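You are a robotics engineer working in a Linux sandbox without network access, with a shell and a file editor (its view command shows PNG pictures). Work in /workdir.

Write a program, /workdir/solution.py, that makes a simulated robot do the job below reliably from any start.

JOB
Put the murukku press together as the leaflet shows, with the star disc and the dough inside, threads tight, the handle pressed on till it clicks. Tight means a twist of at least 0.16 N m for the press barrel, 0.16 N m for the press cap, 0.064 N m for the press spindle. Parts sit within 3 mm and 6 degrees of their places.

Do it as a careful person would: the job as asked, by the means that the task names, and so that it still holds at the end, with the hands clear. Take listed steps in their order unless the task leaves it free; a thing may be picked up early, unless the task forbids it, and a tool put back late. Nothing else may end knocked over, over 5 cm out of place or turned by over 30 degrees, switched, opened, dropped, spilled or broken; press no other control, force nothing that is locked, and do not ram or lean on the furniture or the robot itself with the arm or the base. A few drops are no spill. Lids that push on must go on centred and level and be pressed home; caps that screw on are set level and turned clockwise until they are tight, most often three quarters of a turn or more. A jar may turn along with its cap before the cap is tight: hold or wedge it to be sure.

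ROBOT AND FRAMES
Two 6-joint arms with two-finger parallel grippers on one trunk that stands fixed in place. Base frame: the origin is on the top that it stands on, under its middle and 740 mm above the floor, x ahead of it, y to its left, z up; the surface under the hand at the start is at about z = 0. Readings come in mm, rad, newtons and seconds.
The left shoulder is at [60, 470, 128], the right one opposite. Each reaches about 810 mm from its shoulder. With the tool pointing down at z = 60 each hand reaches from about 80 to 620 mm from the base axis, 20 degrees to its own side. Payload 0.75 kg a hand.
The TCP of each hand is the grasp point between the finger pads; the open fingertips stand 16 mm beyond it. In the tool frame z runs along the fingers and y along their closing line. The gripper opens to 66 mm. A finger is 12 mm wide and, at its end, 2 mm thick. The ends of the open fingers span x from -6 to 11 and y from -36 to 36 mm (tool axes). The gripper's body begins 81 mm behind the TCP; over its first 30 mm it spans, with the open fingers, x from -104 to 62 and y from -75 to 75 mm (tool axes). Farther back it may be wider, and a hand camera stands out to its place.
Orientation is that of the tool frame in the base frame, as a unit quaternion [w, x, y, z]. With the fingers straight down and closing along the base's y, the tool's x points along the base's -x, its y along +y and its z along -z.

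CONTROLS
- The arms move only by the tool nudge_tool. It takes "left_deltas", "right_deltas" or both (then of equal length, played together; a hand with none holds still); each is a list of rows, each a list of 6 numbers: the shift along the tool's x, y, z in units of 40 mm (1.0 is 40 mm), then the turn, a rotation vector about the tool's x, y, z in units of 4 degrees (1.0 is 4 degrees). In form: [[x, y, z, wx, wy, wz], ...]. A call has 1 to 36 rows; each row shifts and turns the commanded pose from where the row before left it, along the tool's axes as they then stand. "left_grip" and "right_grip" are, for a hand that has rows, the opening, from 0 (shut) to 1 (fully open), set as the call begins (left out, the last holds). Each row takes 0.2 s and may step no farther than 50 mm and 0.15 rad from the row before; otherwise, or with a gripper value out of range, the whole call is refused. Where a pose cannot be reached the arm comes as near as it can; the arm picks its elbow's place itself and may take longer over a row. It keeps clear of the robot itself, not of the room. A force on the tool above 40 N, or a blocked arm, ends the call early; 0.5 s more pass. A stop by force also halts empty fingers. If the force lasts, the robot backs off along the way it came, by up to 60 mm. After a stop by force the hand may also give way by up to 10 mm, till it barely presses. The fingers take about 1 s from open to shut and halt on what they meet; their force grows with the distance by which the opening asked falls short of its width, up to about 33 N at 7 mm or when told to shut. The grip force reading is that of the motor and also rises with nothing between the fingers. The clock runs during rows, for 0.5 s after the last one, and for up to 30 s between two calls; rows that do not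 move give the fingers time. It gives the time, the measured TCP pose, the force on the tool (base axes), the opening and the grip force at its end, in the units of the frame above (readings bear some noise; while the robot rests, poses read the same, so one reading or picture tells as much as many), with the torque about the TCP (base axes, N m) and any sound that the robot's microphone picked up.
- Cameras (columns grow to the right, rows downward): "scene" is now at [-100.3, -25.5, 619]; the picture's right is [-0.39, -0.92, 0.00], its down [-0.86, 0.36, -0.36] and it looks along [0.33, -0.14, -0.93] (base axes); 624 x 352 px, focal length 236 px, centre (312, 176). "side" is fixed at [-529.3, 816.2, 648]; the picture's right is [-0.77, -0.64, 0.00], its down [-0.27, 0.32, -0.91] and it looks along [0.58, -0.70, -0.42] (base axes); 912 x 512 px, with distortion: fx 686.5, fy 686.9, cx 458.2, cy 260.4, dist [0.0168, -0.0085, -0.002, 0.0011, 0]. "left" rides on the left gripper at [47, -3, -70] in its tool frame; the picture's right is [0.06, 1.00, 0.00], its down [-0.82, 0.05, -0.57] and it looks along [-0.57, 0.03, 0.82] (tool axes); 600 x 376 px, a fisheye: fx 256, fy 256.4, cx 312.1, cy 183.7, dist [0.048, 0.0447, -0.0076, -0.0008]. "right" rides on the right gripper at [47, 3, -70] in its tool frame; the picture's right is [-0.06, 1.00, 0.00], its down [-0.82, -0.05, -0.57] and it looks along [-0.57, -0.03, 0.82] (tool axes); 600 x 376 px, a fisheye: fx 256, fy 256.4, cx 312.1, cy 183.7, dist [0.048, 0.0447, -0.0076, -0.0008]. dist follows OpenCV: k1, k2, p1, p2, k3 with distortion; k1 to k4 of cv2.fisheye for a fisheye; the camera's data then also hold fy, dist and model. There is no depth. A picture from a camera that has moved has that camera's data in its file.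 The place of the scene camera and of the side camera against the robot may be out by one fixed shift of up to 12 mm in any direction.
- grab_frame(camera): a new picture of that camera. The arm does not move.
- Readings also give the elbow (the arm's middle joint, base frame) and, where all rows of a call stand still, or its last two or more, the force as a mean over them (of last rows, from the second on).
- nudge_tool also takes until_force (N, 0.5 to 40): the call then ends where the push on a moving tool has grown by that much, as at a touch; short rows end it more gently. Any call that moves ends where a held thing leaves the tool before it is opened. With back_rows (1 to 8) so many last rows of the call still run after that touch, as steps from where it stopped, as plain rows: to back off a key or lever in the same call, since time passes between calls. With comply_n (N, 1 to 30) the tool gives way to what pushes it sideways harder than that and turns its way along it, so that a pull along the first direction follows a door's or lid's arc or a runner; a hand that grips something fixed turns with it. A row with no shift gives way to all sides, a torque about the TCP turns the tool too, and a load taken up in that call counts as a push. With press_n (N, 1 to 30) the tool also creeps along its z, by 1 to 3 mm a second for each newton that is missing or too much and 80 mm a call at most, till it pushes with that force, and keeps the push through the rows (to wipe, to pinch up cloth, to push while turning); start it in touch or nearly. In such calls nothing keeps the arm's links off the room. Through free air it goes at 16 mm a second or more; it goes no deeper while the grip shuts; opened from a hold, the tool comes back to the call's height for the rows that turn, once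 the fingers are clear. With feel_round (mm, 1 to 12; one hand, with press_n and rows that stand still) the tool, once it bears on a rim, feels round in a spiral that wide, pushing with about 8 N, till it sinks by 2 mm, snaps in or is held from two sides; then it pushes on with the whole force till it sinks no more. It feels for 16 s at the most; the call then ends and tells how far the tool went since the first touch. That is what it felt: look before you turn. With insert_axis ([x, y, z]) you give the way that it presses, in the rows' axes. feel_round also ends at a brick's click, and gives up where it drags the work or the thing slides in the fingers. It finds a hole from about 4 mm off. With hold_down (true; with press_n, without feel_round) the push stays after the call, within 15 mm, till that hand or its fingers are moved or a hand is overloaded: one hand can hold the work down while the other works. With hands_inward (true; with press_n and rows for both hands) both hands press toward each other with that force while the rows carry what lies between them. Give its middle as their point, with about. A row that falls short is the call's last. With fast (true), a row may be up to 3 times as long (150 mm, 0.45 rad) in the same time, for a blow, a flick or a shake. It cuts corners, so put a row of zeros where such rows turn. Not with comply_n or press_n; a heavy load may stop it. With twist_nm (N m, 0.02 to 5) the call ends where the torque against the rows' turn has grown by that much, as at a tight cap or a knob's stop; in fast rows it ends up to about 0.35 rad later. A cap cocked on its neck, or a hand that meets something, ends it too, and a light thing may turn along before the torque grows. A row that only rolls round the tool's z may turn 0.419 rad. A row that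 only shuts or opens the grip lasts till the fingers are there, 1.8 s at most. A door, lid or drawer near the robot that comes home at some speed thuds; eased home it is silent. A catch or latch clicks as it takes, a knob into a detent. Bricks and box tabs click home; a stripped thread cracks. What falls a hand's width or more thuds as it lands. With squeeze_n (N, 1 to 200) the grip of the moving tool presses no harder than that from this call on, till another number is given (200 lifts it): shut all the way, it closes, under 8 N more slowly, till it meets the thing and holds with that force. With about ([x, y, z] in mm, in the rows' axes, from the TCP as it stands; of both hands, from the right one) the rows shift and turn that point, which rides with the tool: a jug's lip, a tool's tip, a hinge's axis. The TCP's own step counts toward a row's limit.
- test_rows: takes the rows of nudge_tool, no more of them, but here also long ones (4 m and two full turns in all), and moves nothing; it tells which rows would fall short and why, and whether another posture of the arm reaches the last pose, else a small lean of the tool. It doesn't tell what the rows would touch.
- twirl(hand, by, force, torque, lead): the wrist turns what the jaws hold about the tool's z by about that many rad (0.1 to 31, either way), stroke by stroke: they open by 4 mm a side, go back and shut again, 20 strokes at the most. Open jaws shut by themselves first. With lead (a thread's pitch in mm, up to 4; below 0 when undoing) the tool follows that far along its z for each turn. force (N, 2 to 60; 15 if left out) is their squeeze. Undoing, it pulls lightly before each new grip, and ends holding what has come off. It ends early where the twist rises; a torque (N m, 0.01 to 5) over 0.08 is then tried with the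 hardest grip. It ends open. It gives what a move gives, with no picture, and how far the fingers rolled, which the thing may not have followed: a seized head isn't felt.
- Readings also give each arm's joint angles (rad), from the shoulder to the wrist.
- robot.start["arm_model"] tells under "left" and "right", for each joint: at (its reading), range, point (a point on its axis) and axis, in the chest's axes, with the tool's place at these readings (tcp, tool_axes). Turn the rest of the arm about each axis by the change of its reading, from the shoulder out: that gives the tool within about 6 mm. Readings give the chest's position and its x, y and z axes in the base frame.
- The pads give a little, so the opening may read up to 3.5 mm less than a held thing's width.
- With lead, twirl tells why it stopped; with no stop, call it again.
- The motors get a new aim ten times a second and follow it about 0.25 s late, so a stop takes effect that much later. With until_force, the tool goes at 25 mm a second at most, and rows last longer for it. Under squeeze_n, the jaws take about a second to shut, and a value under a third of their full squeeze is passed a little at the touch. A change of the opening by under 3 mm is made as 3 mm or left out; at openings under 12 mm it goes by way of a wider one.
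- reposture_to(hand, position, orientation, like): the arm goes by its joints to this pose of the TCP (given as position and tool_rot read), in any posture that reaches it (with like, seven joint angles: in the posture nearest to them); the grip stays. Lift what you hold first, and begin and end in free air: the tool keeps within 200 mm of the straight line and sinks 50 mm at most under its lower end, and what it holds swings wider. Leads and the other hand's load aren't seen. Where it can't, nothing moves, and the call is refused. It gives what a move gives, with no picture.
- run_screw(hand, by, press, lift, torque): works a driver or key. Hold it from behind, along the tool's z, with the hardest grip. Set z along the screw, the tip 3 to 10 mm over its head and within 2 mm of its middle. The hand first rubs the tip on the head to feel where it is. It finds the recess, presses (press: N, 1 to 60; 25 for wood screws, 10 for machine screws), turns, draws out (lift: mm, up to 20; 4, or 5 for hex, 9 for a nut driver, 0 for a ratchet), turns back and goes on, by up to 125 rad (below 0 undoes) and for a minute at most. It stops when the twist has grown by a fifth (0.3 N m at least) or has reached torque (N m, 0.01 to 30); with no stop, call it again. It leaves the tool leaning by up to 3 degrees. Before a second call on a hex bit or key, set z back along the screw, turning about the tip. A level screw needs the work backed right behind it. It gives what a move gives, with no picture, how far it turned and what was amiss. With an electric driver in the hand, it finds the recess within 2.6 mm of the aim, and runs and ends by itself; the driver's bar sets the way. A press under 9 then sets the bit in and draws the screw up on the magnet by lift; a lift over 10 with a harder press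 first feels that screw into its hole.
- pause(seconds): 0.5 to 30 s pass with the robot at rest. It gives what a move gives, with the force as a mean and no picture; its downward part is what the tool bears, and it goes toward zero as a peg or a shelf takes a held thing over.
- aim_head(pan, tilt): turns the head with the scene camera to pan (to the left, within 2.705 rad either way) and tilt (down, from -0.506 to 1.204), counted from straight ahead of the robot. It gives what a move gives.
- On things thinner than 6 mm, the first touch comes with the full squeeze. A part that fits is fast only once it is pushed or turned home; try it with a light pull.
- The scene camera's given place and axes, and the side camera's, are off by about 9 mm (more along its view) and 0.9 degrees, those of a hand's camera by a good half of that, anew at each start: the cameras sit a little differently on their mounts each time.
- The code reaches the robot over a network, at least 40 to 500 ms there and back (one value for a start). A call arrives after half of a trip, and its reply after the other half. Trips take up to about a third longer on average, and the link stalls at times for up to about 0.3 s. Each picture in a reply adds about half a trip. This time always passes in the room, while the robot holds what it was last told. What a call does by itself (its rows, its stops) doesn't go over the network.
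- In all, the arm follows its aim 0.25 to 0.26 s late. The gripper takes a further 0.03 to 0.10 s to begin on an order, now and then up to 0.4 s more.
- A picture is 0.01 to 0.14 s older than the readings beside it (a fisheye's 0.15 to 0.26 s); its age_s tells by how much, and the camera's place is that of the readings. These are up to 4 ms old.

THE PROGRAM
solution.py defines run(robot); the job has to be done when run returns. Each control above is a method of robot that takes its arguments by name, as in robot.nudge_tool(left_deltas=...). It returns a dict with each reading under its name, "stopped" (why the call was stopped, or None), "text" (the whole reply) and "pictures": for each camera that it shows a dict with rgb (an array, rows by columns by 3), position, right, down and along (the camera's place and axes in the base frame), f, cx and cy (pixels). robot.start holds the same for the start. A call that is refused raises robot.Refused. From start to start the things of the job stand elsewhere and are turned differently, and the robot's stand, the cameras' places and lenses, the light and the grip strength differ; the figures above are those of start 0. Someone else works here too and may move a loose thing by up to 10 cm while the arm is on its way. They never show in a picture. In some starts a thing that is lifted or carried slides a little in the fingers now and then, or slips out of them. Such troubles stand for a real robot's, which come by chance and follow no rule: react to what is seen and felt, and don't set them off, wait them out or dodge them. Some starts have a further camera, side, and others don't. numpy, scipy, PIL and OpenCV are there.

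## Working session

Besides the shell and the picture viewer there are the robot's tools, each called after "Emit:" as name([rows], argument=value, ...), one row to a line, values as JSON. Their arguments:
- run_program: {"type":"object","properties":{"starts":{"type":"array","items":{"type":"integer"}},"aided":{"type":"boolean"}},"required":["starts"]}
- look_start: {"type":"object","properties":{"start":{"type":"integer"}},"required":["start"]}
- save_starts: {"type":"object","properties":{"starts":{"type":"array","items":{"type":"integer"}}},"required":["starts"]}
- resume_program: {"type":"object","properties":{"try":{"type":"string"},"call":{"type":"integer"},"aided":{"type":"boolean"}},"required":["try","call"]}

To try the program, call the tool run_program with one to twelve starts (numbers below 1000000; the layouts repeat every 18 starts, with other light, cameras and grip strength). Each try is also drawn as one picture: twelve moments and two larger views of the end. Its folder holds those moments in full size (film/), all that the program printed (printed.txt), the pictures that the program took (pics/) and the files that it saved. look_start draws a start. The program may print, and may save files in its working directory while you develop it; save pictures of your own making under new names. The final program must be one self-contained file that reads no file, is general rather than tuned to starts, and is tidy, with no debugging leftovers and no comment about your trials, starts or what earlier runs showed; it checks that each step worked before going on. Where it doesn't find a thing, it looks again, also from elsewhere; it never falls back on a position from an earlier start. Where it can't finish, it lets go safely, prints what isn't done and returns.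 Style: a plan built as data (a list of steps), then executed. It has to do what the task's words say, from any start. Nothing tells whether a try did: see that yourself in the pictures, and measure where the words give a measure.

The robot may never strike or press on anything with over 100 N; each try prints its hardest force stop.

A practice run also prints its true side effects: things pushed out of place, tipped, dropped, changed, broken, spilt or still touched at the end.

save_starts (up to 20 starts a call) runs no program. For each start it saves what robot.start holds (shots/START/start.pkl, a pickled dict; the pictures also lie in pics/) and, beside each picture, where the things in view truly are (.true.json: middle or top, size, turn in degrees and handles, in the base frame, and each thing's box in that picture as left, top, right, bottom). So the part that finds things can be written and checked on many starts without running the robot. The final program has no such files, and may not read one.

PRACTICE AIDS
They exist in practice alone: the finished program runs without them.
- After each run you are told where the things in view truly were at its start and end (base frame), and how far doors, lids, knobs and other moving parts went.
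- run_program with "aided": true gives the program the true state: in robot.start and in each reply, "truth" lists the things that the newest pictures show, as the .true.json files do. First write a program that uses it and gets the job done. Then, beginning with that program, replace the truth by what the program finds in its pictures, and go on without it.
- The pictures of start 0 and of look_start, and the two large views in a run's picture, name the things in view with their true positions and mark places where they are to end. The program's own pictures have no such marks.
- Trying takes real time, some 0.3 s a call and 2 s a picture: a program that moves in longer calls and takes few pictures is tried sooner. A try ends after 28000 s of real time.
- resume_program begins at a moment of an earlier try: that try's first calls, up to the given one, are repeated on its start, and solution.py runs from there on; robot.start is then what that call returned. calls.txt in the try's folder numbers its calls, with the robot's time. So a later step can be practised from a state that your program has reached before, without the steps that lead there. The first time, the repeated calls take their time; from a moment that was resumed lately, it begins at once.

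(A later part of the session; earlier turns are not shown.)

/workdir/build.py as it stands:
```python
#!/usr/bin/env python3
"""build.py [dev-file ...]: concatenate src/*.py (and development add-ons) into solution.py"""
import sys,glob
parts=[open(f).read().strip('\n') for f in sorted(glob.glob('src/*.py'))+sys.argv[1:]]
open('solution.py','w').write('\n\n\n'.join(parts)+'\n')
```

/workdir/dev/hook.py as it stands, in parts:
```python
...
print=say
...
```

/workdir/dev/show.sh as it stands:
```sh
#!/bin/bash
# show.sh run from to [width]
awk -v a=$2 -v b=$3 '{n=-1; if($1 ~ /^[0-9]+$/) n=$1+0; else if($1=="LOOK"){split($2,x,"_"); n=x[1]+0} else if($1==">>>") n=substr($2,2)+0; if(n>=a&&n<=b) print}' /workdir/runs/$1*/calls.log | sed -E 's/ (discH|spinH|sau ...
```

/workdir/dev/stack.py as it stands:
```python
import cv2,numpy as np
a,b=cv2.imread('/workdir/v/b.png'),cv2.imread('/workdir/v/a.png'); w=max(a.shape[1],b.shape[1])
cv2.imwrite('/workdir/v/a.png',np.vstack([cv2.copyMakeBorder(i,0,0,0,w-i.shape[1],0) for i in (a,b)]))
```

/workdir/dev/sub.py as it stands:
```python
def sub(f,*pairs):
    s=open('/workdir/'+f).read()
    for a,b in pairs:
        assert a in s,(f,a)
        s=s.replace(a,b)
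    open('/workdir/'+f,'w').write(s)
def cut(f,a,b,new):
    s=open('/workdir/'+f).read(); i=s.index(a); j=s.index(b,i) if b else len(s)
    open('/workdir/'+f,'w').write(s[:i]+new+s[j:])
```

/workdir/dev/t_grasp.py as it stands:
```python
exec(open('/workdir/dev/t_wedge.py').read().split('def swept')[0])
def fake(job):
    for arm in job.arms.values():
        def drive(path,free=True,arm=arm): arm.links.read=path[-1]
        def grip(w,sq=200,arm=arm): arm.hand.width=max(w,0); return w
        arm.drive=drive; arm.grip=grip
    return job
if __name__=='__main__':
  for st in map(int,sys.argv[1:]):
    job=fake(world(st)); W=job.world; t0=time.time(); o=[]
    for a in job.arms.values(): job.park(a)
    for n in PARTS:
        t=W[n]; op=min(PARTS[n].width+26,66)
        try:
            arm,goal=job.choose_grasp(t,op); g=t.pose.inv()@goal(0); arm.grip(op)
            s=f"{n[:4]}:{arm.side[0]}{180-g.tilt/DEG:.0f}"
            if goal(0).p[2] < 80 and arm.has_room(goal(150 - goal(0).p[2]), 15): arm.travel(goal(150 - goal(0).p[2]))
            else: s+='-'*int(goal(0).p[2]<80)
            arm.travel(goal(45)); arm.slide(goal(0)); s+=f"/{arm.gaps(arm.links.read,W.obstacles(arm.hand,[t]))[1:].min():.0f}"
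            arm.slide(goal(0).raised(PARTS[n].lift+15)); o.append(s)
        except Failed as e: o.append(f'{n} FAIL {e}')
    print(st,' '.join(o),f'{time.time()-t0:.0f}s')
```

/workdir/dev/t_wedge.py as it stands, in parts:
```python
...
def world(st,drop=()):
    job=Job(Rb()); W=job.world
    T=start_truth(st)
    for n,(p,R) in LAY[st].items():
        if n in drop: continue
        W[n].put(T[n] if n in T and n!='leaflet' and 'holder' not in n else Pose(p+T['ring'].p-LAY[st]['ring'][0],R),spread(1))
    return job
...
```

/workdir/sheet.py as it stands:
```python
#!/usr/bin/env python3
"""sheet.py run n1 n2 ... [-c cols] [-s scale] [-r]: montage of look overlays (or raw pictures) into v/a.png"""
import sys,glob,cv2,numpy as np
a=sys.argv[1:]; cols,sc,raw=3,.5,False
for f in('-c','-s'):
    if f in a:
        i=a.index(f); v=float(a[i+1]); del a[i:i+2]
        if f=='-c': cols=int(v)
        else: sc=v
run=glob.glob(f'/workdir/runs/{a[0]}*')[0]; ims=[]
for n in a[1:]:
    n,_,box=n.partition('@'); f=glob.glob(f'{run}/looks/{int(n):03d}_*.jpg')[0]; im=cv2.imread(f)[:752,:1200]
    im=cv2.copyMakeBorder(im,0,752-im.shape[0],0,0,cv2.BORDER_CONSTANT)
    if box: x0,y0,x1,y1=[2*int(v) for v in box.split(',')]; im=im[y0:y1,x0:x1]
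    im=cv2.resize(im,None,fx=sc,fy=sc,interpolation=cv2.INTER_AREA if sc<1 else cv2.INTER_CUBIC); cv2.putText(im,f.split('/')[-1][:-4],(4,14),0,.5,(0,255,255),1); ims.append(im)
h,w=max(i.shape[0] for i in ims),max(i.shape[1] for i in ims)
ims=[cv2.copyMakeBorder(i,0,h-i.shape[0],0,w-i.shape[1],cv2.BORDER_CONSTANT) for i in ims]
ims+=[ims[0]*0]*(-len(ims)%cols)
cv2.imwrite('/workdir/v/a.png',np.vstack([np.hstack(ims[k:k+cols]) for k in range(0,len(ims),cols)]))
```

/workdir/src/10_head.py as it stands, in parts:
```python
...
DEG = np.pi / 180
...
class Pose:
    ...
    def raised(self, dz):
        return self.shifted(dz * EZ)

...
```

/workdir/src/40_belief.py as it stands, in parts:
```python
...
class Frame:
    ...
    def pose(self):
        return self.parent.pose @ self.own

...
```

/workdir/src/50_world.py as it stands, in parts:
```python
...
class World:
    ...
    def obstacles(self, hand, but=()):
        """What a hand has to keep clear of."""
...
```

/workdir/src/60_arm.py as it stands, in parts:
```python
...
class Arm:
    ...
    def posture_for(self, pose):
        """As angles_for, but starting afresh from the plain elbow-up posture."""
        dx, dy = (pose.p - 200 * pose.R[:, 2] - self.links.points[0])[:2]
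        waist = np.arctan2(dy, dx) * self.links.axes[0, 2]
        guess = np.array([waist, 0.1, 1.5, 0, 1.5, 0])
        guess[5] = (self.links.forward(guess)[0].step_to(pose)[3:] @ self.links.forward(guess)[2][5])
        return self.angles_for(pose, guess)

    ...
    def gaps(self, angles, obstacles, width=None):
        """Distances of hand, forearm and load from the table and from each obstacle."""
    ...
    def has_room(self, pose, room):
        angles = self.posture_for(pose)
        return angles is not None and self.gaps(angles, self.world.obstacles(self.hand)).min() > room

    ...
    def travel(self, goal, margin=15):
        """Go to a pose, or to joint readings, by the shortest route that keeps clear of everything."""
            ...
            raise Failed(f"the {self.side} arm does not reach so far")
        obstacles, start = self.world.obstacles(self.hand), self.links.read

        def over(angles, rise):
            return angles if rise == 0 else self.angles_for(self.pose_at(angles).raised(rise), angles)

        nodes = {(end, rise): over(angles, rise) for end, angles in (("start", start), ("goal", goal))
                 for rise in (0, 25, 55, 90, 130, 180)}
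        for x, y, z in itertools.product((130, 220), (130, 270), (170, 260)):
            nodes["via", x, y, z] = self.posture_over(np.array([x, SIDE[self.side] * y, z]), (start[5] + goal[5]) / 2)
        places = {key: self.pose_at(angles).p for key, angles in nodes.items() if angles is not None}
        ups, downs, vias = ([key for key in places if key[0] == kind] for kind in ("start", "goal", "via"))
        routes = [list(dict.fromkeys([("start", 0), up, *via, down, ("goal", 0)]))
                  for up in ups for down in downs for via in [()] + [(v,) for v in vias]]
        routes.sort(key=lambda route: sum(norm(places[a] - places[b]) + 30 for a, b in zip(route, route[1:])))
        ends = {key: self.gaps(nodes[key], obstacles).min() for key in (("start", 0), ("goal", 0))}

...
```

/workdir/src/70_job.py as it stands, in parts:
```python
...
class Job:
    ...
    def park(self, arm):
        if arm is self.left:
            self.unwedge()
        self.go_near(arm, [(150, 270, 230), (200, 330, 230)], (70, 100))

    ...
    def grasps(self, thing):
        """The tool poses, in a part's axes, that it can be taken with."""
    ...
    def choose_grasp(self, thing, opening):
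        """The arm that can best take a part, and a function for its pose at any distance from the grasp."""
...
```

View /workdir/v/a.png

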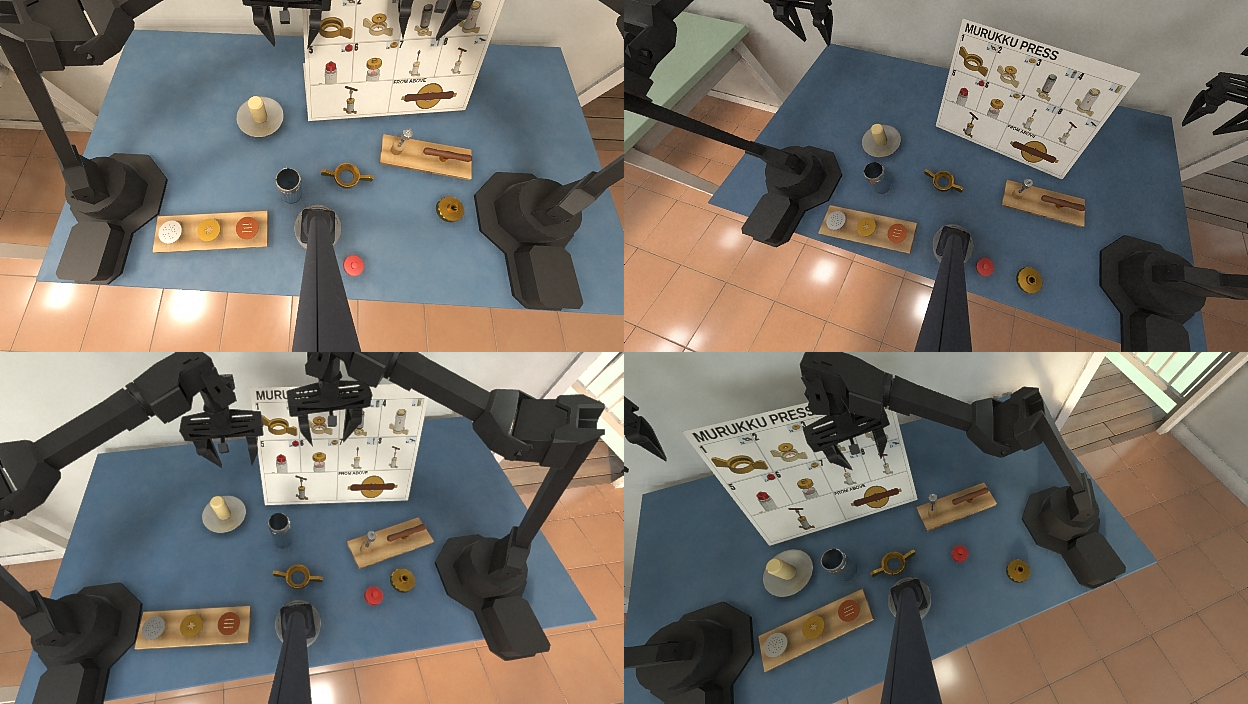

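```bash
cd /workdir && export OMP_NUM_THREADS=1 && cat > /tmp/t.py <<'E'
__name__='x'
exec(open('/workdir/dev/t_grasp.py').read())
for st in (2,12,13,15):
    job=fake(world(st)); W=job.world
    for a in job.arms.values(): job.park(a)
    t=W['piston']; arm=job.right; ob=W.obstacles(arm.hand,[t]); print('start',st,t.pose.p)
    for g in job.grasps(t):
        p=t.pose@g; r=[]
        for q in (p,p@Pose((0,0,-45)),p.raised(30),p.raised(60),p@Pose((0,0,-114))):
            a=arm.posture_for(q); r.append(None if a is None else round(arm.gaps(a,ob,40)[1:].min()))
        a=arm.posture_for(p)
        if all(x is not None and x>8 for x in r[:3]): print('  ',round(p.yaw/DEG),round(180-p.tilt/DEG),r,a)
    arm,goal=job.choose_grasp(t,40); print(' chosen',round(goal(0).yaw/DEG),180-goal(0).tilt/DEG)
E
python3 /tmp/t.py | cut -c1-120 | head -70
```

```text
start 2 [-72. -80.   0.]
   126 25 [9, 17, 12, 7, 39] [ 1.8  0.2  2.1  0.4  0.5 -0.7]
   171 25 [21, 35, 21, 11, 40] [ 2.1  0.5  1.6 -0.4  1.3 -0.8]
   -174 25 [27, 40, 31, 28, 40] [ 2.1  0.4  1.7 -0.4  1.2 -1. ]
   -159 25 [32, 40, 35, 36, 40] [ 2.1  0.4  1.8 -0.5  1.1 -1.2]
   -144 25 [35, 40, 32, 31, 40] [ 2.1  0.3  1.9 -0.5  1.  -1.4]
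   -129 25 [38, 40, 32, 29, 40] [ 2.1  0.3  2.  -0.6  0.8 -1.6]
   -114 25 [36, 40, 36, 31, 40] [ 2.1  0.2  2.  -0.6  0.7 -1.8]
   -99 25 [30, 40, 33, 33, 40] [ 2.   0.2  2.1 -0.5  0.5 -2.2]
   -84 25 [25, 40, 30, 30, 40] [ 2.   0.2  2.1 -0.3  0.4 -2.6]
   -54 25 [12, 26, 18, 25, 40] [1.8 0.2 2.1 0.4 0.5 2.5]
   -9 25 [20, 25, 11, 2, 33] [ 2.1  0.5  1.6 -0.4  1.3  2.3]
   6 25 [29, 35, 28, 19, 38] [ 2.1  0.4  1.7 -0.4  1.2  2.2]
   21 25 [19, 26, 19, 22, 36] [ 2.1  0.4  1.8 -0.5  1.1  2. ]
 chosen -174 25.0
start 12 [ -74. -104.    0.]
   76 25 [27, 40, 25, 22, 40] [ 2.1  0.1  2.2 -0.5  0.6  1.2]
   91 25 [25, 40, 25, 25, 40] [ 2.   0.1  2.2 -0.4  0.5  0.8]
   106 25 [25, 40, 22, 22, 40] [ 1.9  0.1  2.2 -0.1  0.4  0.2]
   121 0 [14, 16, 16, 16, 5] [ 1.9  0.3  1.9 -0.   1.  -0.2]
   121 25 [35, 39, 30, 25, 40] [ 1.9  0.1  2.2  0.3  0.4 -0.5]
   136 25 [26, 40, 33, 33, 40] [ 1.8  0.1  2.2  0.5  0.5 -1. ]
   151 25 [17, 30, 21, 21, 40] [ 1.8  0.2  2.1  0.6  0.6 -1.3]
   166 0 [15, 11, 11, 10, 5] [ 1.9  0.3  1.9 -0.   1.  -1. ]
   166 25 [27, 31, 19, 12, 38] [ 2.1  0.5  1.7 -0.3  1.4 -0.7]
   -179 0 [10, 10, 10, 10, 10] [ 1.9  0.3  1.9 -0.   1.  -1.2]
   -179 25 [40, 40, 37, 28, 40] [ 2.1  0.4  1.7 -0.4  1.2 -0.9]
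   -164 0 [21, 9, 13, 6, 6] [ 1.9  0.3  1.9 -0.   1.  -1.5]
   -164 25 [40, 40, 40, 40, 40] [ 2.1  0.4  1.8 -0.5  1.1 -1.1]
   -149 0 [27, 27, 32, 23, 9] [ 1.9  0.3  1.9 -0.   1.  -1.8]
   -149 25 [40, 40, 40, 40, 40] [ 2.1  0.3  1.9 -0.5  1.  -1.2]
   -134 0 [26, 29, 29, 29, 27] [ 1.9  0.3  1.9 -0.   1.  -2. ]
   -134 25 [40, 40, 40, 40, 40] [ 2.1  0.2  2.  -0.6  0.9 -1.4]
   -119 0 [26, 23, 23, 23, 23] [ 1.9  0.3  1.9 -0.   1.  -2.3]
   -119 25 [40, 40, 40, 40, 40] [ 2.1  0.2  2.1 -0.6  0.7 -1.7]
   -104 0 [27, 25, 25, 23, 21] [ 1.9  0.3  1.9 -0.   1.  -2.5]
   -104 25 [40, 40, 40, 40, 40] [ 2.1  0.1  2.2 -0.6  0.6 -2. ]
   -89 0 [26, 23, 23, 23, 23] [ 1.9  0.3  1.9 -0.   1.  -2.8]
   -89 25 [40, 40, 40, 40, 40] [ 2.   0.1  2.2 -0.4  0.5 -2.4]
   -74 25 [40, 40, 40, 40, 40] [ 1.9  0.1  2.2 -0.1  0.4 -3. ]
   -59 0 [17, 25, 25, 25, 25] [1.9 0.3 1.9 0.  1.  3. ]
   -59 25 [38, 40, 40, 40, 40] [1.9 0.1 2.2 0.3 0.4 2.7]
   -44 0 [14, 14, 14, 14, 14] [1.9 0.3 1.9 0.  1.  2.7]
   -44 25 [26, 40, 33, 40, 40] [1.8 0.1 2.2 0.5 0.5 2.2]
   -29 25 [17, 34, 25, 25, 40] [1.8 0.2 2.1 0.6 0.6 1.8]
   -14 0 [14, 10, 12, 10, 6] [1.9 0.3 1.9 0.  1.  2.2]
   -14 25 [20, 22, 13, 8, 28] [ 2.1  0.5  1.7 -0.3  1.3  2.4]
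   1 0 [9, 9, 9, 9, 9] [1.9 0.3 1.9 0.  1.  1.9]
   1 25 [36, 40, 27, 19, 40] [ 2.1  0.4  1.7 -0.4  1.2  2.3]
   16 25 [40, 40, 40, 37, 40] [ 2.1  0.4  1.8 -0.5  1.1  2.1]
   31 0 [15, 18, 20, 13, 3] [1.9 0.3 1.9 0.  1.  1.4]
   31 25 [35, 40, 35, 35, 40] [ 2.1  0.3  1.9 -0.5  1.   1.9]
   46 25 [27, 40, 27, 27, 40] [ 2.1  0.2  2.  -0.6  0.9  1.7]
   61 25 [24, 39, 22, 22, 40] [ 2.1  0.2  2.1 -0.6  0.7  1.5]
 chosen -149 8.537736562175269e-07
start 13 [-24. -90.   0.]
   85 25 [10, 29, 10, 10, 40] [ 1.9  0.1  2.2 -0.4  0.4  0.7]
   100 25 [9, 30, 11, 14, 40] [ 1.8  0.1  2.2 -0.1  0.4  0.1]
   130 25 [11, 26, 11, 11, 40] [ 1.7  0.1  2.2  0.5  0.5 -1. ]
   -155 25 [10, 33, 17, 10, 40] [ 2.   0.3  1.9 -0.5  1.  -1.3]
   -140 25 [16, 40, 20, 28, 40] [ 2.   0.2  2.  -0.6  0.8 -1.5]
   -125 25 [21, 40, 24, 33, 40] [ 2.   0.2  2.1 -0.6  0.7 -1.7]
   -110 25 [27, 40, 30, 38, 40] [ 1.9  0.1  2.2 -0.5  0.6 -2. ]
   -95 25 [25, 40, 28, 37, 40] [ 1.9  0.1  2.2 -0.4  0.4 -2.4]
   -65 25 [14, 39, 19, 26, 40] [1.7 0.1 2.2 0.3 0.4 2.6]
   -50 25 [9, 32, 15, 20, 40] [1.7 0.1 2.2 0.5 0.5 2.1]
   40 25 [19, 35, 23, 20, 40] [ 2.   0.2  2.  -0.6  0.8  1.7]
   55 25 [12, 27, 20, 27, 40] [ 2.   0.2  2.1 -0.6  0.7  1.4]
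 chosen -110 25.0
start 15 [-32. -91.   0.]
```

```bash
cd /workdir && export OMP_NUM_THREADS=1 && python3 - <<'E'
exec(open('dev/sub.py').read())
sub('src/60_arm.py',("itertools.product((130, 220), (130, 270), (170, 260))","itertools.product((-40, 130, 220), (130, 250), (170, 260))"))
sub('src/70_job.py',("""        if goal(0).p[2] < 80 and arm.has_room(goal(150 - goal(0).p[2]), 15):
            arm.travel(goal(150 - goal(0).p[2]))
""","""        overview = goal(150 - goal(0).p[2])
        if goal(0).p[2] < 80 and arm.has_room(overview, 15):
            arm.travel(overview)
"""))
E
python3 dev/t_grasp.py 2 12 13 15
```

```text
2 ring:r0/19 disc:l0/10 barr:l0/24 doug:l0/39 pist:r25/27 cap:r0/33 spin:r0/40 hand:r0/10 6s
12 ring:r0/20 disc:l0/10 barr:l0/40 doug:l0/40 pist:r0-/27 cap:r0/26 spin:r0/40 hand:r0/10 5s
13 ring:r0/40 disc:l0/10 barr:l0/40 doug:l0/40 pist:r25/27 cap:r0/40 spin:r0/40 hand:r0/10 6s
15 ring:r0/14 disc:l0/10 barr:l0/40 doug:l0/40 pist:r0-/9 cap:r0/40 spin:r0/40 hand:r0/10 6s
```

```bash
cd /workdir && ./build.py dev/hook.py && python3 -c "import solution"
```

```text
(no output)
```

Emit:
run_program(starts=[0,2,5,13], aided=true)

```text
start 0: the program ran to its end; ended at 1131 s after 542 calls; force stops 0; side effects: none; picture: runs/025_start0/film.png
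truly, at the start (base frame, mm): press foot ring middle [119.0, -76.0, 12.0], turned -119.0 degrees; star disc middle [66.0, 207.0, 28.0], turned -91.0 degrees; roll of dough middle [239.0, 274.0, 40.0], turned -86.0 degrees; press piston middle [68.0, -217.0, 16.0], turned -105.0 degrees; press barrel middle [179.0, 141.0, 53.0], turned -104.0 degrees; press cap middle [6.0, -296.0, 13.0], turned -81.0 degrees; press spindle middle [261.0, -247.0, 63.0], turned -103.0 degrees; press handle middle [235.0, -359.0, 28.0], turned -103.0 degrees; murukku press leaflet middle [423.0, 54.0, 133.0], turned -90.0 degrees; steel saucer middle [239.0, 274.0, 6.0], turned -86.0 degrees; spindle holder middle [244.0, -320.0, 19.0], turned -103.0 degrees; fine-hole disc middle [68.0, 290.0, 28.0], turned -91.0 degrees; ribbon disc middle [65.0, 124.0, 28.0], turned -91.0 degrees; disc holder middle [66.0, 207.0, 13.0], turned -91.0 degrees
truly, at the end (base frame, mm): press foot ring middle [105.0, -32.0, 12.0], turned -174.0 degrees; star disc middle [105.0, -33.0, 6.0], turned -95.0 degrees; roll of dough middle [103.0, -33.0, 42.0], turned -166.0 degrees; press piston middle [105.0, -32.0, 93.0], turned -140.0 degrees; press barrel middle [105.0, -32.0, 60.0], turned -146.0 degrees; press cap middle [105.0, -32.0, 115.0], turned 31.0 degrees; press spindle middle [105.0, -32.0, 160.0], turned 69.0 degrees; press handle middle [105.0, -32.0, 213.0], turned -174.0 degrees; fine-hole disc middle [68.0, 290.0, 28.0], turned -91.0 degrees; steel saucer middle [239.0, 274.0, 6.0], turned -86.0 degrees; spindle holder middle [244.0, -321.0, 19.0], turned -103.0 degrees; disc holder middle [66.0, 207.0, 13.0], turned -91.0 degrees; ribbon disc middle [65.0, 124.0, 28.0], turned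 -91.0 degrees; murukku press leaflet middle [423.0, 54.0, 133.0], turned -90.0 degrees
@444 set the handle onto the spindle: the handle slipped out of the right hand
@542 The press is assembled.

start 2: the program ran to its end; ended at 537 s after 273 calls; force stops 0; side effects: none; picture: runs/025_start2/film.png
truly, at the start (base frame, mm): press foot ring middle [133.0, -65.0, 12.0], turned -95.0 degrees; star disc middle [-15.0, 236.0, 28.0], turned -84.0 degrees; roll of dough middle [285.0, 163.0, 40.0], turned -80.0 degrees; press piston middle [-72.0, -80.0, 16.0], turned -114.0 degrees; press barrel middle [84.0, 66.0, 53.0], turned -84.0 degrees; press cap middle [63.0, -304.0, 13.0], turned -98.0 degrees; press spindle middle [206.0, -186.0, 63.0], turned -98.0 degrees; press handle middle [189.0, -300.0, 28.0], turned -98.0 degrees; murukku press leaflet middle [406.0, -158.0, 133.0], turned -82.0 degrees; steel saucer middle [285.0, 163.0, 6.0], turned -80.0 degrees; spindle holder middle [195.0, -260.0, 19.0], turned -98.0 degrees; ribbon disc middle [-7.0, 154.0, 28.0], turned -84.0 degrees; disc holder middle [-15.0, 236.0, 13.0], turned -84.0 degrees
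truly, at the end (base frame, mm): press foot ring middle [122.0, -41.0, 12.0], turned -114.0 degrees; star disc middle [122.0, -41.0, 6.0], turned -75.0 degrees; roll of dough middle [120.0, -39.0, 42.0], turned -147.0 degrees; press piston middle [123.0, -41.0, 93.0], turned 127.0 degrees; press barrel middle [122.0, -41.0, 60.0], turned -88.0 degrees; press cap middle [63.0, -304.0, 13.0], turned -98.0 degrees; press spindle middle [206.0, -186.0, 63.0], turned -98.0 degrees; press handle middle [189.0, -300.0, 28.0], turned -98.0 degrees; spindle holder middle [195.0, -260.0, 19.0], turned -98.0 degrees; fine-hole disc middle [-24.0, 319.0, 28.0], turned -84.0 degrees; steel saucer middle [285.0, 163.0, 6.0], turned -80.0 degrees; disc holder middle [-15.0, 236.0, 13.0], turned -84.0 degrees; ribbon disc middle [-7.0, 154.0, 28.0], turned -84.0 degrees; murukku press leaflet middle [406.0, -158.0, 133.0], turned -82.0 degrees
@246 put the piston onto the dough: the piston does not sit in its place
@251 put the piston onto the dough: the piston does not sit in its place
@256 put the piston onto the dough: the piston does not sit in its place
@261 put the piston onto the dough: the piston does not sit in its place
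@266 put the piston onto the dough: the piston does not sit in its place
@271 put the piston onto the dough: the piston does not sit in its place
@273 Not done: put the piston onto the dough; set the cap onto the barrel; tighten the cap; set the spind

start 5: the program ran to its end; ended at 1045 s after 453 calls; force stops 0; side effects: none; picture: runs/025_start5/film.png
truly, at the start (base frame, mm): press foot ring middle [183.0, -13.0, 12.0], turned -96.0 degrees; star disc middle [-18.0, 197.0, 28.0], turned -83.0 degrees; roll of dough middle [170.0, 299.0, 40.0], turned -117.0 degrees; press piston middle [76.0, -54.0, 16.0], turned -98.0 degrees; press barrel middle [221.0, 130.0, 53.0], turned -79.0 degrees; press cap middle [8.0, -241.0, 13.0], turned -62.0 degrees; press spindle middle [214.0, -138.0, 63.0], turned -89.0 degrees; press handle middle [216.0, -253.0, 28.0], turned -89.0 degrees; murukku press leaflet middle [432.0, -117.0, 133.0], turned -105.0 degrees; spindle holder middle [215.0, -213.0, 19.0], turned -89.0 degrees; steel saucer middle [170.0, 299.0, 6.0], turned -117.0 degrees; ribbon disc middle [-8.0, 114.0, 28.0], turned -83.0 degrees
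truly, at the end (base frame, mm): press foot ring middle [161.0, -9.0, 12.0], turned -139.0 degrees; star disc middle [161.0, -10.0, 6.0], turned -98.0 degrees; roll of dough middle [163.0, -11.0, 42.0], turned -137.0 degrees; press piston middle [160.0, -9.0, 93.0], turned 129.0 degrees; press barrel middle [161.0, -9.0, 60.0], turned -136.0 degrees; press cap middle [161.0, -9.0, 115.0], turned 48.0 degrees; press spindle middle [161.0, -9.0, 160.0], turned 58.0 degrees; press handle middle [161.0, -9.0, 213.0], turned 40.0 degrees; steel saucer middle [170.0, 299.0, 6.0], turned -117.0 degrees; spindle holder middle [215.0, -213.0, 19.0], turned -89.0 degrees; fine-hole disc middle [-27.0, 279.0, 28.0], turned -83.0 degrees; disc holder middle [-18.0, 197.0, 13.0], turned -83.0 degrees; ribbon disc middle [-8.0, 114.0, 28.0], turned -83.0 degrees; murukku press leaflet middle [432.0, -117.0, 133.0], turned -105.0 degrees
@453 The press is assembled.

start 13: the program ran to its end; ended at 406 s after 188 calls; force stops 0; side effects: none; picture: runs/025_start13/film.png
truly, at the start (base frame, mm): press foot ring middle [169.0, 73.0, 12.0], turned -102.0 degrees; star disc middle [-21.0, 226.0, 28.0], turned -84.0 degrees; roll of dough middle [246.0, 301.0, 40.0], turned -103.0 degrees; press piston middle [-24.0, -90.0, 16.0], turned -110.0 degrees; press barrel middle [105.0, 241.0, 53.0], turned -105.0 degrees; press cap middle [-21.0, -201.0, 13.0], turned -77.0 degrees; press spindle middle [189.0, -138.0, 63.0], turned -89.0 degrees; press handle middle [191.0, -253.0, 28.0], turned -89.0 degrees; steel saucer middle [246.0, 301.0, 6.0], turned -103.0 degrees; spindle holder middle [190.0, -213.0, 19.0], turned -89.0 degrees; murukku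 press leaflet middle [411.0, -70.0, 133.0], turned -100.0 degrees
truly, at the end (base frame, mm): press foot ring middle [166.0, -5.0, 12.0], turned -106.0 degrees; star disc middle [166.0, -4.0, 6.0], turned -57.0 degrees; roll of dough middle [246.0, 301.0, 40.0], turned -103.0 degrees; press piston middle [-24.0, -90.0, 16.0], turned -110.0 degrees; press barrel middle [72.0, 311.0, 25.0], turned -135.0 degrees; press cap middle [-21.0, -201.0, 13.0], turned -77.0 degrees; press spindle middle [189.0, -138.0, 63.0], turned -89.0 degrees; press handle middle [191.0, -253.0, 28.0], turned -89.0 degrees; spindle holder middle [190.0, -213.0, 19.0], turned -89.0 degrees; steel saucer middle [246.0, 301.0, 6.0], turned -103.0 degrees; fine-hole disc middle [-30.0, 309.0, 28.0], turned -84.0 degrees; disc holder middle [-22.0, 227.0, 13.0], turned -84.0 degrees; ribbon disc middle [-13.0, 144.0, 28.0], turned -84.0 degrees; murukku press leaflet middle [411.0, -70.0, 133.0], turned -100.0 degrees
@26 stand the ring where both hands reach it: the ring slipped out of the right hand
@110 set the barrel into the ring: the barrel slipped out of the left hand
@123 set the barrel into the ring: the barrel cannot be made out
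@152 set the barrel into the ring: the barrel cannot be made out
@167 set the barrel into the ring: the barrel is not where it was
@176 set the barrel into the ring: the barrel is not where it was
@185 set the barrel into the ring: the barrel is not where it was
@188 Not done: set the barrel into the ring; tighten the barrel; put the dough into the barrel; put the p
```

```bash
cd /workdir && dev/show.sh 025_start13 20 32 200; echo ....; dev/show.sh 025_start13 104 125 200; echo; dev/show.sh 025_start2 222 251 200
```

```text
  L020_right d=0.2/0.1 ring:0.88[3.0,2.5,0.3]
21 {right: 9} t=54.5 p=[170.6,72.9,25.4] f=[-0.8,-4.3,-0.2] w=66.0 g=0.0 
22 {right: 6} t=56.3 p=[171.0,72.9,20.7] f=[-0.6,-0.2,-0.5] w=66.0 g=0.2 
  L023_right d=0.1/0.0 ring:0.78[3.0,2.4,0.3]
24 {right: 1, right_grip: 0.0, sq: 200} t=58.1 p=[171.2,73.9,20.2] f=[0.1,3.3,2.0] w=59.3 g=32.7 
25 {right: 2} t=59.1 p=[171.2,73.9,20.2] f=[0.7,2.8,1.1] w=59.3 g=32.9 
26 {right: 14} t=61.8 p=[172.0,72.8,75.1] f=[0.0,-0.5,-1.4] w=0.2 g=0.0 stopped in row 10 (right hand): the held thing left the tool; the commanded pose is now the measured one
>>> @26 stand the ring where both hands reach it: the ring slipped out of the right hand
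27 {right: 1, right_grip: 1.0, sq: 200} t=63.4 p=[171.5,73.7,75.1] f=[1.6,3.5,1.0] w=65.5 g=0.1 
28 {right: 2} t=64.3 p=[171.5,73.7,75.1] f=[0.9,3.3,0.7] w=65.5 g=0.0 
  L029_scene d=1.2/0.0 cap:0.82[4.0,1.1,-0.1] barr:0.84[4.3,2.3,-0.5] pist:0.89[3.6,0.6,-0.6] hand:0.93[4.0,1.8,-0.1] disc:1.00[3.4,2.0,-0.4] doug:0.92[3.8,1.8,-0.1] ring:0.96[4.8,2.2,-0.8]MOVED[-2,2,
  L030_scene d=0.1/0.0 cap:0.78[4.0,1.0,-0.1] barr:0.84[4.3,2.3,-0.5] pist:0.89[3.6,0.5,-0.6] hand:0.88[4.0,1.7,-0.1] disc:1.00[3.4,2.1,-0.4] doug:0.93[3.8,1.8,-0.1] ring:1.00[4.9,2.2,-0.9] spin:0.82[
31 {right: 1, right_grip: 1.0, sq: 200} t=76.5 p=[171.5,73.7,75.1] f=[0.6,3.4,0.5] w=65.5 g=0.0 
32 {right: 2} t=77.4 p=[171.5,73.7,75.1] f=[0.3,2.7,0.2] w=65.5 g=0.0 
....
  L104_left d=0.2/0.1 barr:0.58[5.5,2.2,-0.8] doug:0.87[4.8,1.7,-0.1] ring:0.98[5.1,1.4,0.2] hand:0.97[4.0,1.6,-0.4]
105 {left: 9} t=193.7 p=[111.4,250.3,93.5] f=[0.2,0.4,0.4] w=66.0 g=0.1 
  L106_left d=0.3/0.1 barr:0.54[5.4,2.2,-0.8] doug:0.90[4.9,1.7,-0.1] ring:0.95[5.1,1.4,0.2]
107 {left: 5} t=195.8 p=[112.2,249.3,93.5] f=[-0.6,0.1,1.0] w=66.0 g=0.0 
108 {left: 1, left_grip: 0.0, sq: 200} t=197.4 p=[112.5,248.9,93.5] f=[-0.7,0.3,-1.0] w=49.0 g=33.0 
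109 {left: 2} t=198.4 p=[112.5,248.9,93.5] f=[-0.1,0.1,1.1] w=49.0 g=32.8 
110 {left: 14} t=201.2 p=[112.9,251.0,151.3] f=[-0.3,1.0,-2.4] w=20.2 g=0.1 stopped in row 13 (left hand): the held thing left the tool; the commanded pose is now the measured one
>>> @110 set the barrel into the ring: the barrel slipped out of the left hand
111 {left: 1, left_grip: 1.0, sq: 200} t=202.8 p=[113.1,250.5,151.7] f=[0.1,0.5,-0.1] w=66.0 g=0.0 
112 {left: 2} t=203.8 p=[113.1,250.5,151.7] f=[1.0,0.3,-0.9] w=66.0 g=0.0 
  L113_scene d=0.1/0.0 cap:0.76[3.8,1.2,-0.2] hand:0.94[4.0,1.6,-0.4] pist:0.91[3.6,0.6,-0.7] ring:0.85[5.1,1.3,0.2] spin:1.00[4.2,1.4,-0.7] MISS barr(m1.03,c0.6,f0.30)!
  L114_scene d=0.1/0.0 cap:0.76[3.8,1.2,-0.2] hand:0.93[4.0,1.6,-0.4] pist:0.92[3.5,0.6,-0.7] ring:0.85[5.2,1.3,0.2] spin:1.00[4.2,1.4,-0.7] MISS barr(m1.02,c0.6,f0.30)!
  L115_scene d=0.1/0.0 cap:0.76[3.8,1.2,-0.2] hand:0.95[4.0,1.6,-0.4] pist:0.93[3.5,0.6,-0.7] ring:0.85[5.2,1.3,0.2] spin:1.00[4.1,1.4,-0.7] MISS barr(m1.03,c0.6,f0.29)!
116 {left: 8} t=208.6 p=[111.6,250.7,159.0] f=[-0.4,-0.6,-0.4] w=66.0 g=0.1 
  L117_left d=0.6/0.1 doug:0.87[4.9,1.6,-0.0] ring:0.92[5.2,1.3,0.2] spin:0.84[4.2,1.3,-0.7] hand:0.95[3.9,1.6,-0.4] cap:0.87[3.7,1.1,-0.2] MISS barr(m0.70,c1.0)!
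118 {left: 1, left_grip: 1.0, sq: 200} t=211.8 p=[111.6,250.7,159.0] f=[1.1,-1.5,0.8] w=66.0 g=0.1 
119 {left: 2} t=212.7 p=[111.6,250.7,159.0] f=[-0.4,-1.1,-0.5] w=66.0 g=0.1 
120 {left: 30} t=219.8 p=[-3.8,-84.7,138.4] f=[-0.2,-4.5,1.0] w=66.0 g=0.0 
  L121_left d=1.7/0.2 cap:0.65[3.8,1.4,-0.2] ring:0.91[5.3,1.4,0.2] hand:1.00[4.0,1.7,-0.4] MISS barr(m0.87,c1.0,f0.11)
122 {left: 7} t=222.5 p=[-1.2,-84.5,116.1] f=[-0.3,-1.5,-0.2] w=66.0 g=0.1 
  L123_left d=0.4/0.1 cap:0.70[3.8,1.4,-0.2] ring:0.93[5.3,1.4,0.2] hand:0.90[4.0,1.7,-0.4] MISS barr(m0.88,c1.0,f0.15)
>>> @123 set the barrel into the ring: the barrel cannot be made out
124 {left: 4} t=224.6 p=[-1.9,-83.8,138.8] f=[0.5,7.2,-1.2] w=66.0 g=0.1 
125 {left: 4} t=226.0 p=[-1.8,-83.5,161.6] f=[1.4,6.0,-1.3] w=66.0 g=0.0 

222 {right: 9} t=447.8 p=[-83.9,-67.5,34.1] f=[-0.2,-1.4,-0.3] w=39.7 g=0.0 
  L223_right d=0.5/0.0 pist:0.81[-4.2,-0.2,-1.1]
224 {right: 1, right_grip: 0.0, sq: 25} t=449.7 p=[-84.2,-66.6,33.9] f=[0.1,-0.4,2.0] w=12.6 g=22.5 
225 {right: 2} t=450.6 p=[-84.2,-66.6,33.9] f=[0.2,0.4,1.3] w=12.6 g=22.5 
226 {right: 14} t=454.1 p=[-84.2,-65.7,90.8] f=[-0.4,1.6,-0.4] w=12.6 g=21.8 
  L227_right d=0.1/0.0 pist:0.81[-5.2,-0.5,-0.7]
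>>> @227 fetch piston est[-113.3  163.6   56. ] t0.4 y-66 turned=0.00 | pist@227 [-72, -78] yaw-114 z57 t0 ring@227 [122, -41] yaw-114 z0 t0
  L228_scene d=0.1/0.0 hand:0.95[-3.9,-1.2,-0.2] barr:0.82[-3.6,0.1,-0.2] spin:0.96[-4.1,-1.4,-0.5] ring:0.89[-3.6,-0.0,0.4]
229 {right: 36} t=463.7 p=[114.5,-4.7,170.0] f=[1.1,-0.1,0.3] w=12.6 g=22.6 
  L230_right d=0.2/0.2 barr:0.52[-3.8,0.2,-0.2] pist:0.67[-4.6,-1.0,-0.9]
231 {right: 8} t=466.4 p=[114.5,-26.3,159.2] f=[0.7,2.4,-0.1] w=12.6 g=22.5 
232 {right: 5} t=468.0 p=[115.1,-28.6,159.2] f=[-0.2,2.6,0.2] w=12.6 g=22.1 
  L233_right d=0.1/0.0 pist:0.71[-5.1,-0.8,-0.8] barr:0.67[-4.0,-0.0,-0.3] ring:0.95[-4.0,-0.1,0.5]
234 {right: 7} t=470.4 p=[114.4,-29.2,151.2] f=[0.5,1.7,0.3] w=12.6 g=22.2 
  L235_right d=0.1/0.0 pist:0.68[-4.8,-0.5,-0.6] barr:0.64[-4.1,0.0,-0.3] ring:0.95[-4.1,-0.0,0.5]
>>> @235 bring piston est[ -0.6   0.2 115.5] t0.2 y174 turned=0.00 | pist@235 [122, -41] yaw126 z116 t1 ring@235 [122, -41] yaw-114 z0 t0
236 {right: 7} t=472.8 p=[114.1,-29.3,140.0] f=[-0.7,-0.1,0.4] w=12.6 g=22.5 
  L237_right d=0.1/0.1 pist:0.59[-5.1,-0.3,0.0] barr:0.63[-4.1,-0.0,-0.4] ring:0.95[-4.1,-0.1,0.5]
238 {right: 8} t=475.4 p=[115.5,-29.7,119.5] f=[0.0,0.9,1.2] w=12.6 g=22.6 
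239 {right: 5} t=476.9 p=[115.5,-29.7,119.1] f=[0.0,-0.4,0.7] w=12.6 g=22.3 
240 {right: 1, right_grip: 0.33, sq: 200} t=477.9 p=[115.4,-30.5,119.0] f=[0.1,-1.4,1.2] w=22.7 g=0.1 
241 {right: 2} t=478.9 p=[115.4,-30.5,119.0] f=[0.1,-1.4,0.4] w=22.7 g=0.0 
242 {right: 12} t=481.9 p=[114.6,-33.2,175.9] f=[-0.9,-3.5,-1.0] w=22.7 g=0.0 
243 {right: 6} t=483.8 p=[115.0,-2.3,156.1] f=[-0.9,-1.3,-1.2] w=22.7 g=0.1 
  L244_right d=0.6/0.0 pist:0.52[-4.4,-2.1,3.0] barr:0.70[-3.6,-1.8,-0.4]
245 {right: 21} t=489.1 p=[139.5,-22.9,155.3] f=[-0.8,0.3,0.1] w=22.7 g=0.1 
  L246_right d=0.8/0.1 pist:0.43[-5.5,-1.0,3.3] barr:0.85[-4.3,-0.6,-0.4] spin:0.84[-4.2,-1.4,-0.4] hand:0.93[-4.0,-1.3,-0.3] ring:0.93[-4.3,-0.6,0.5]
>>> @246 put the piston onto the dough: the piston does not sit in its place
  L247_scene d=0.1/0.0 cap:0.85[-4.1,-1.0,-0.4] hand:0.93[-4.0,-1.3,-0.3] barr:0.86[-3.9,-0.5,-0.4] pist:0.64[-5.2,-0.9,3.2] spin:0.96[-4.1,-1.4,-0.4] ring:0.79[-3.9,-0.5,0.5]
248 {right: 5} t=492.3 p=[139.2,-23.9,155.5] f=[-0.5,-1.4,-1.8] w=22.7 g=0.0 
  L249_right d=0.2/0.0 barr:0.77[-3.8,-0.4,-0.4] spin:0.87[-4.1,-1.4,-0.4] hand:0.90[-3.9,-1.3,-0.3] ring:0.99[-3.9,-0.5,0.5] MISS pist(m1.57,c1.0,f0.30)
250 {right: 21} t=497.8 p=[115.2,-4.4,159.2] f=[0.7,0.6,1.1] w=22.7 g=0.0 
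  L251_right d=0.9/0.5 pist:0.46[-5.2,-0.7,3.3] barr:0.65[-3.8,-0.5,-0.5]
>>> @251 put the piston onto the dough: the piston does not sit in its place
```

```bash
cd /workdir && grep -H "left the tool" runs/*/calls.log | sed -E 's/ t=\[[^]]*\]//; s/the commanded pose.*//; s/calls.log://' | cut -c1-200; grep -c "fetch " runs/02[345]*/calls.log; python3 sheet.py 025_start2 244@200,60,420,280 246@200,60,420,280 251@200,60,420,280 -c 3 -s 1
```

```text
runs/004_start0/82 nudge_tool {'left_deltas': 17} t=120.3 position=[182.0, 52.6, 131.2] force=[0.1, -1.1, 1.1] torque=[0.01, 0.02, 0.01] width=0.0 gripper_force=18.9 stopped in row 7 (left hand): the 
runs/024_start0/271 nudge {right: 36} t=510.7 p=[9.8,-293.0,56.5] f=[-0.2,-1.4,-0.5] w=10.8 g=0.1 stopped in row 6 (right hand): the held thing left the tool; 
runs/024_start0/369 nudge {right: 12} t=714.2 p=[261.3,-248.5,135.4] f=[0.7,0.3,-1.8] w=0.0 g=25.9 stopped in row 9 (right hand): the held thing left the tool; 
runs/024_start13/58 nudge {left: 26} t=111.0 p=[67.4,160.2,123.7] f=[0.3,2.8,-1.5] w=31.5 g=0.1 stopped in row 8 (left hand): the held thing left the tool; 
runs/025_start0/444 nudge {right: 28} t=944.2 p=[187.3,-137.4,216.3] f=[0.1,-0.2,0.8] w=0.0 g=24.6 heard: thud | stopped in row 16 (right hand): the held thing left the tool; 
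runs/025_start13/26 nudge {right: 14} t=61.8 p=[172.0,72.8,75.1] f=[0.0,-0.5,-1.4] w=0.2 g=0.0 stopped in row 10 (right hand): the held thing left the tool; 
runs/025_start13/110 nudge {left: 14} t=201.2 p=[112.9,251.0,151.3] f=[-0.3,1.0,-2.4] w=20.2 g=0.1 stopped in row 13 (left hand): the held thing left the tool; 
runs/023_start0/calls.log:3
runs/023_start13/calls.log:2
runs/023_start2/calls.log:4
runs/024_start0/calls.log:14
runs/024_start13/calls.log:2
runs/024_start2/calls.log:4
runs/024_start5/calls.log:5
runs/025_start0/calls.log:9
runs/025_start13/calls.log:2
runs/025_start2/calls.log:5
runs/025_start5/calls.log:7
```

View /workdir/v/a.png

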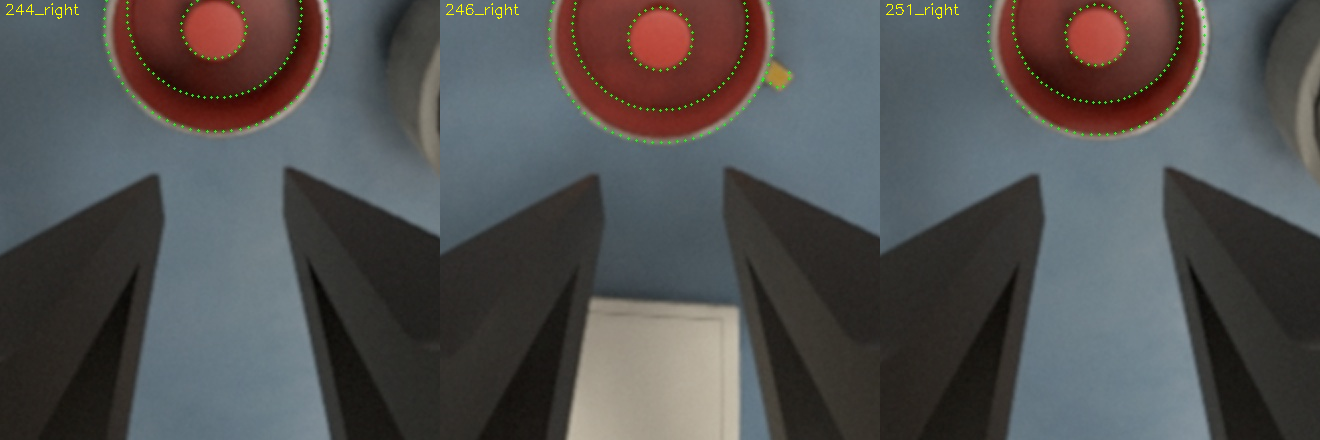

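```bash
cd /workdir && ls runs/025_start13/looks/*.jpg | tail -28 | xargs -n1 basename | tr '\n' ' '; python3 sheet.py 025_start13 113 117 104 -c 2 -s .55
```

```text
106_left.jpg 113_scene.jpg 114_scene.jpg 115_scene.jpg 117_left.jpg 121_left.jpg 123_left.jpg 127_scene.jpg 128_scene.jpg 131_left.jpg 133_scene.jpg 135_right.jpg 138_right.jpg 142_left.jpg 144_left.jpg 149_left.jpg 152_left.jpg 158_scene.jpg 159_scene.jpg 160_scene.jpg 167_right.jpg 168_scene.jpg 169_scene.jpg 176_right.jpg 177_scene.jpg 178_scene.jpg 185_right.jpg 186_scene.jpg 
```

View /workdir/v/a.png

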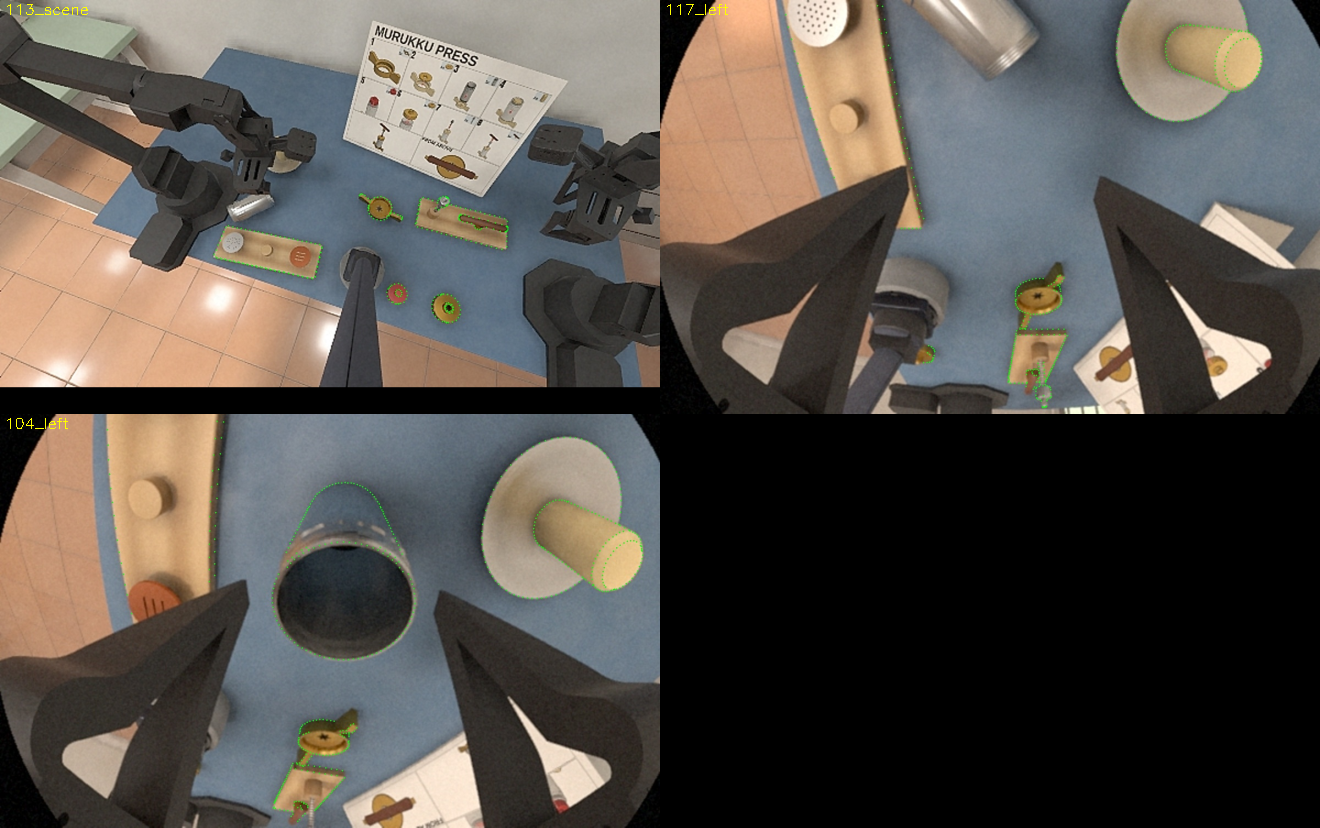

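```bash
cd /workdir && ls runs/025_start13/pics | sed -n '1p;$p'; python3 - <<'E'
import cv2,glob,numpy as np
def g(n): return cv2.imread(glob.glob(f'/workdir/runs/025_start13/looks/{n:03d}_*.jpg')[0])
ims=[cv2.resize(g(117)[0:200,420:760],None,fx=2,fy=2,interpolation=cv2.INTER_CUBIC), cv2.resize(g(133)[320:450,380:560],None,fx=3,fy=3,interpolation=cv2.INTER_CUBIC)]
h=max(i.shape[0] for i in ims); top=np.hstack([cv2.copyMakeBorder(i,0,h-i.shape[0],0,0,0) for i in ims])
cv2.imwrite('v/b.png',top)
E
python3 sheet.py 025_start13 131 142 144 -c 3 -s .35; python3 dev/stack.py; grep -h "barr" runs/025_start13/calls.log | tail -3 | cut -c1-200
```

```text
000_left.json
216_scene.png
>>> @185 set the barrel into the ring: the barrel is not where it was
   LOOK 186_scene d=0.0/0.0 discH:1.00 spinH:1.00 hand:0.95[2.9,1.6,-0.5] sauc:1.00 doug:0.92[5.0,1.2,-0.1] ring:0.85[4.6,1.3,0.2] spin:1.00[3.4,1.3,-0.7] barr:0.63[-117.2,-389.3,25.7]MOVED[2,5,0][0,0
>>> @188 Not done: set the barrel into the ring; tighten the barrel; put the dough into the barrel; put the piston onto the dough; set the cap onto the barrel; tighten the cap; set the spindle into th
```

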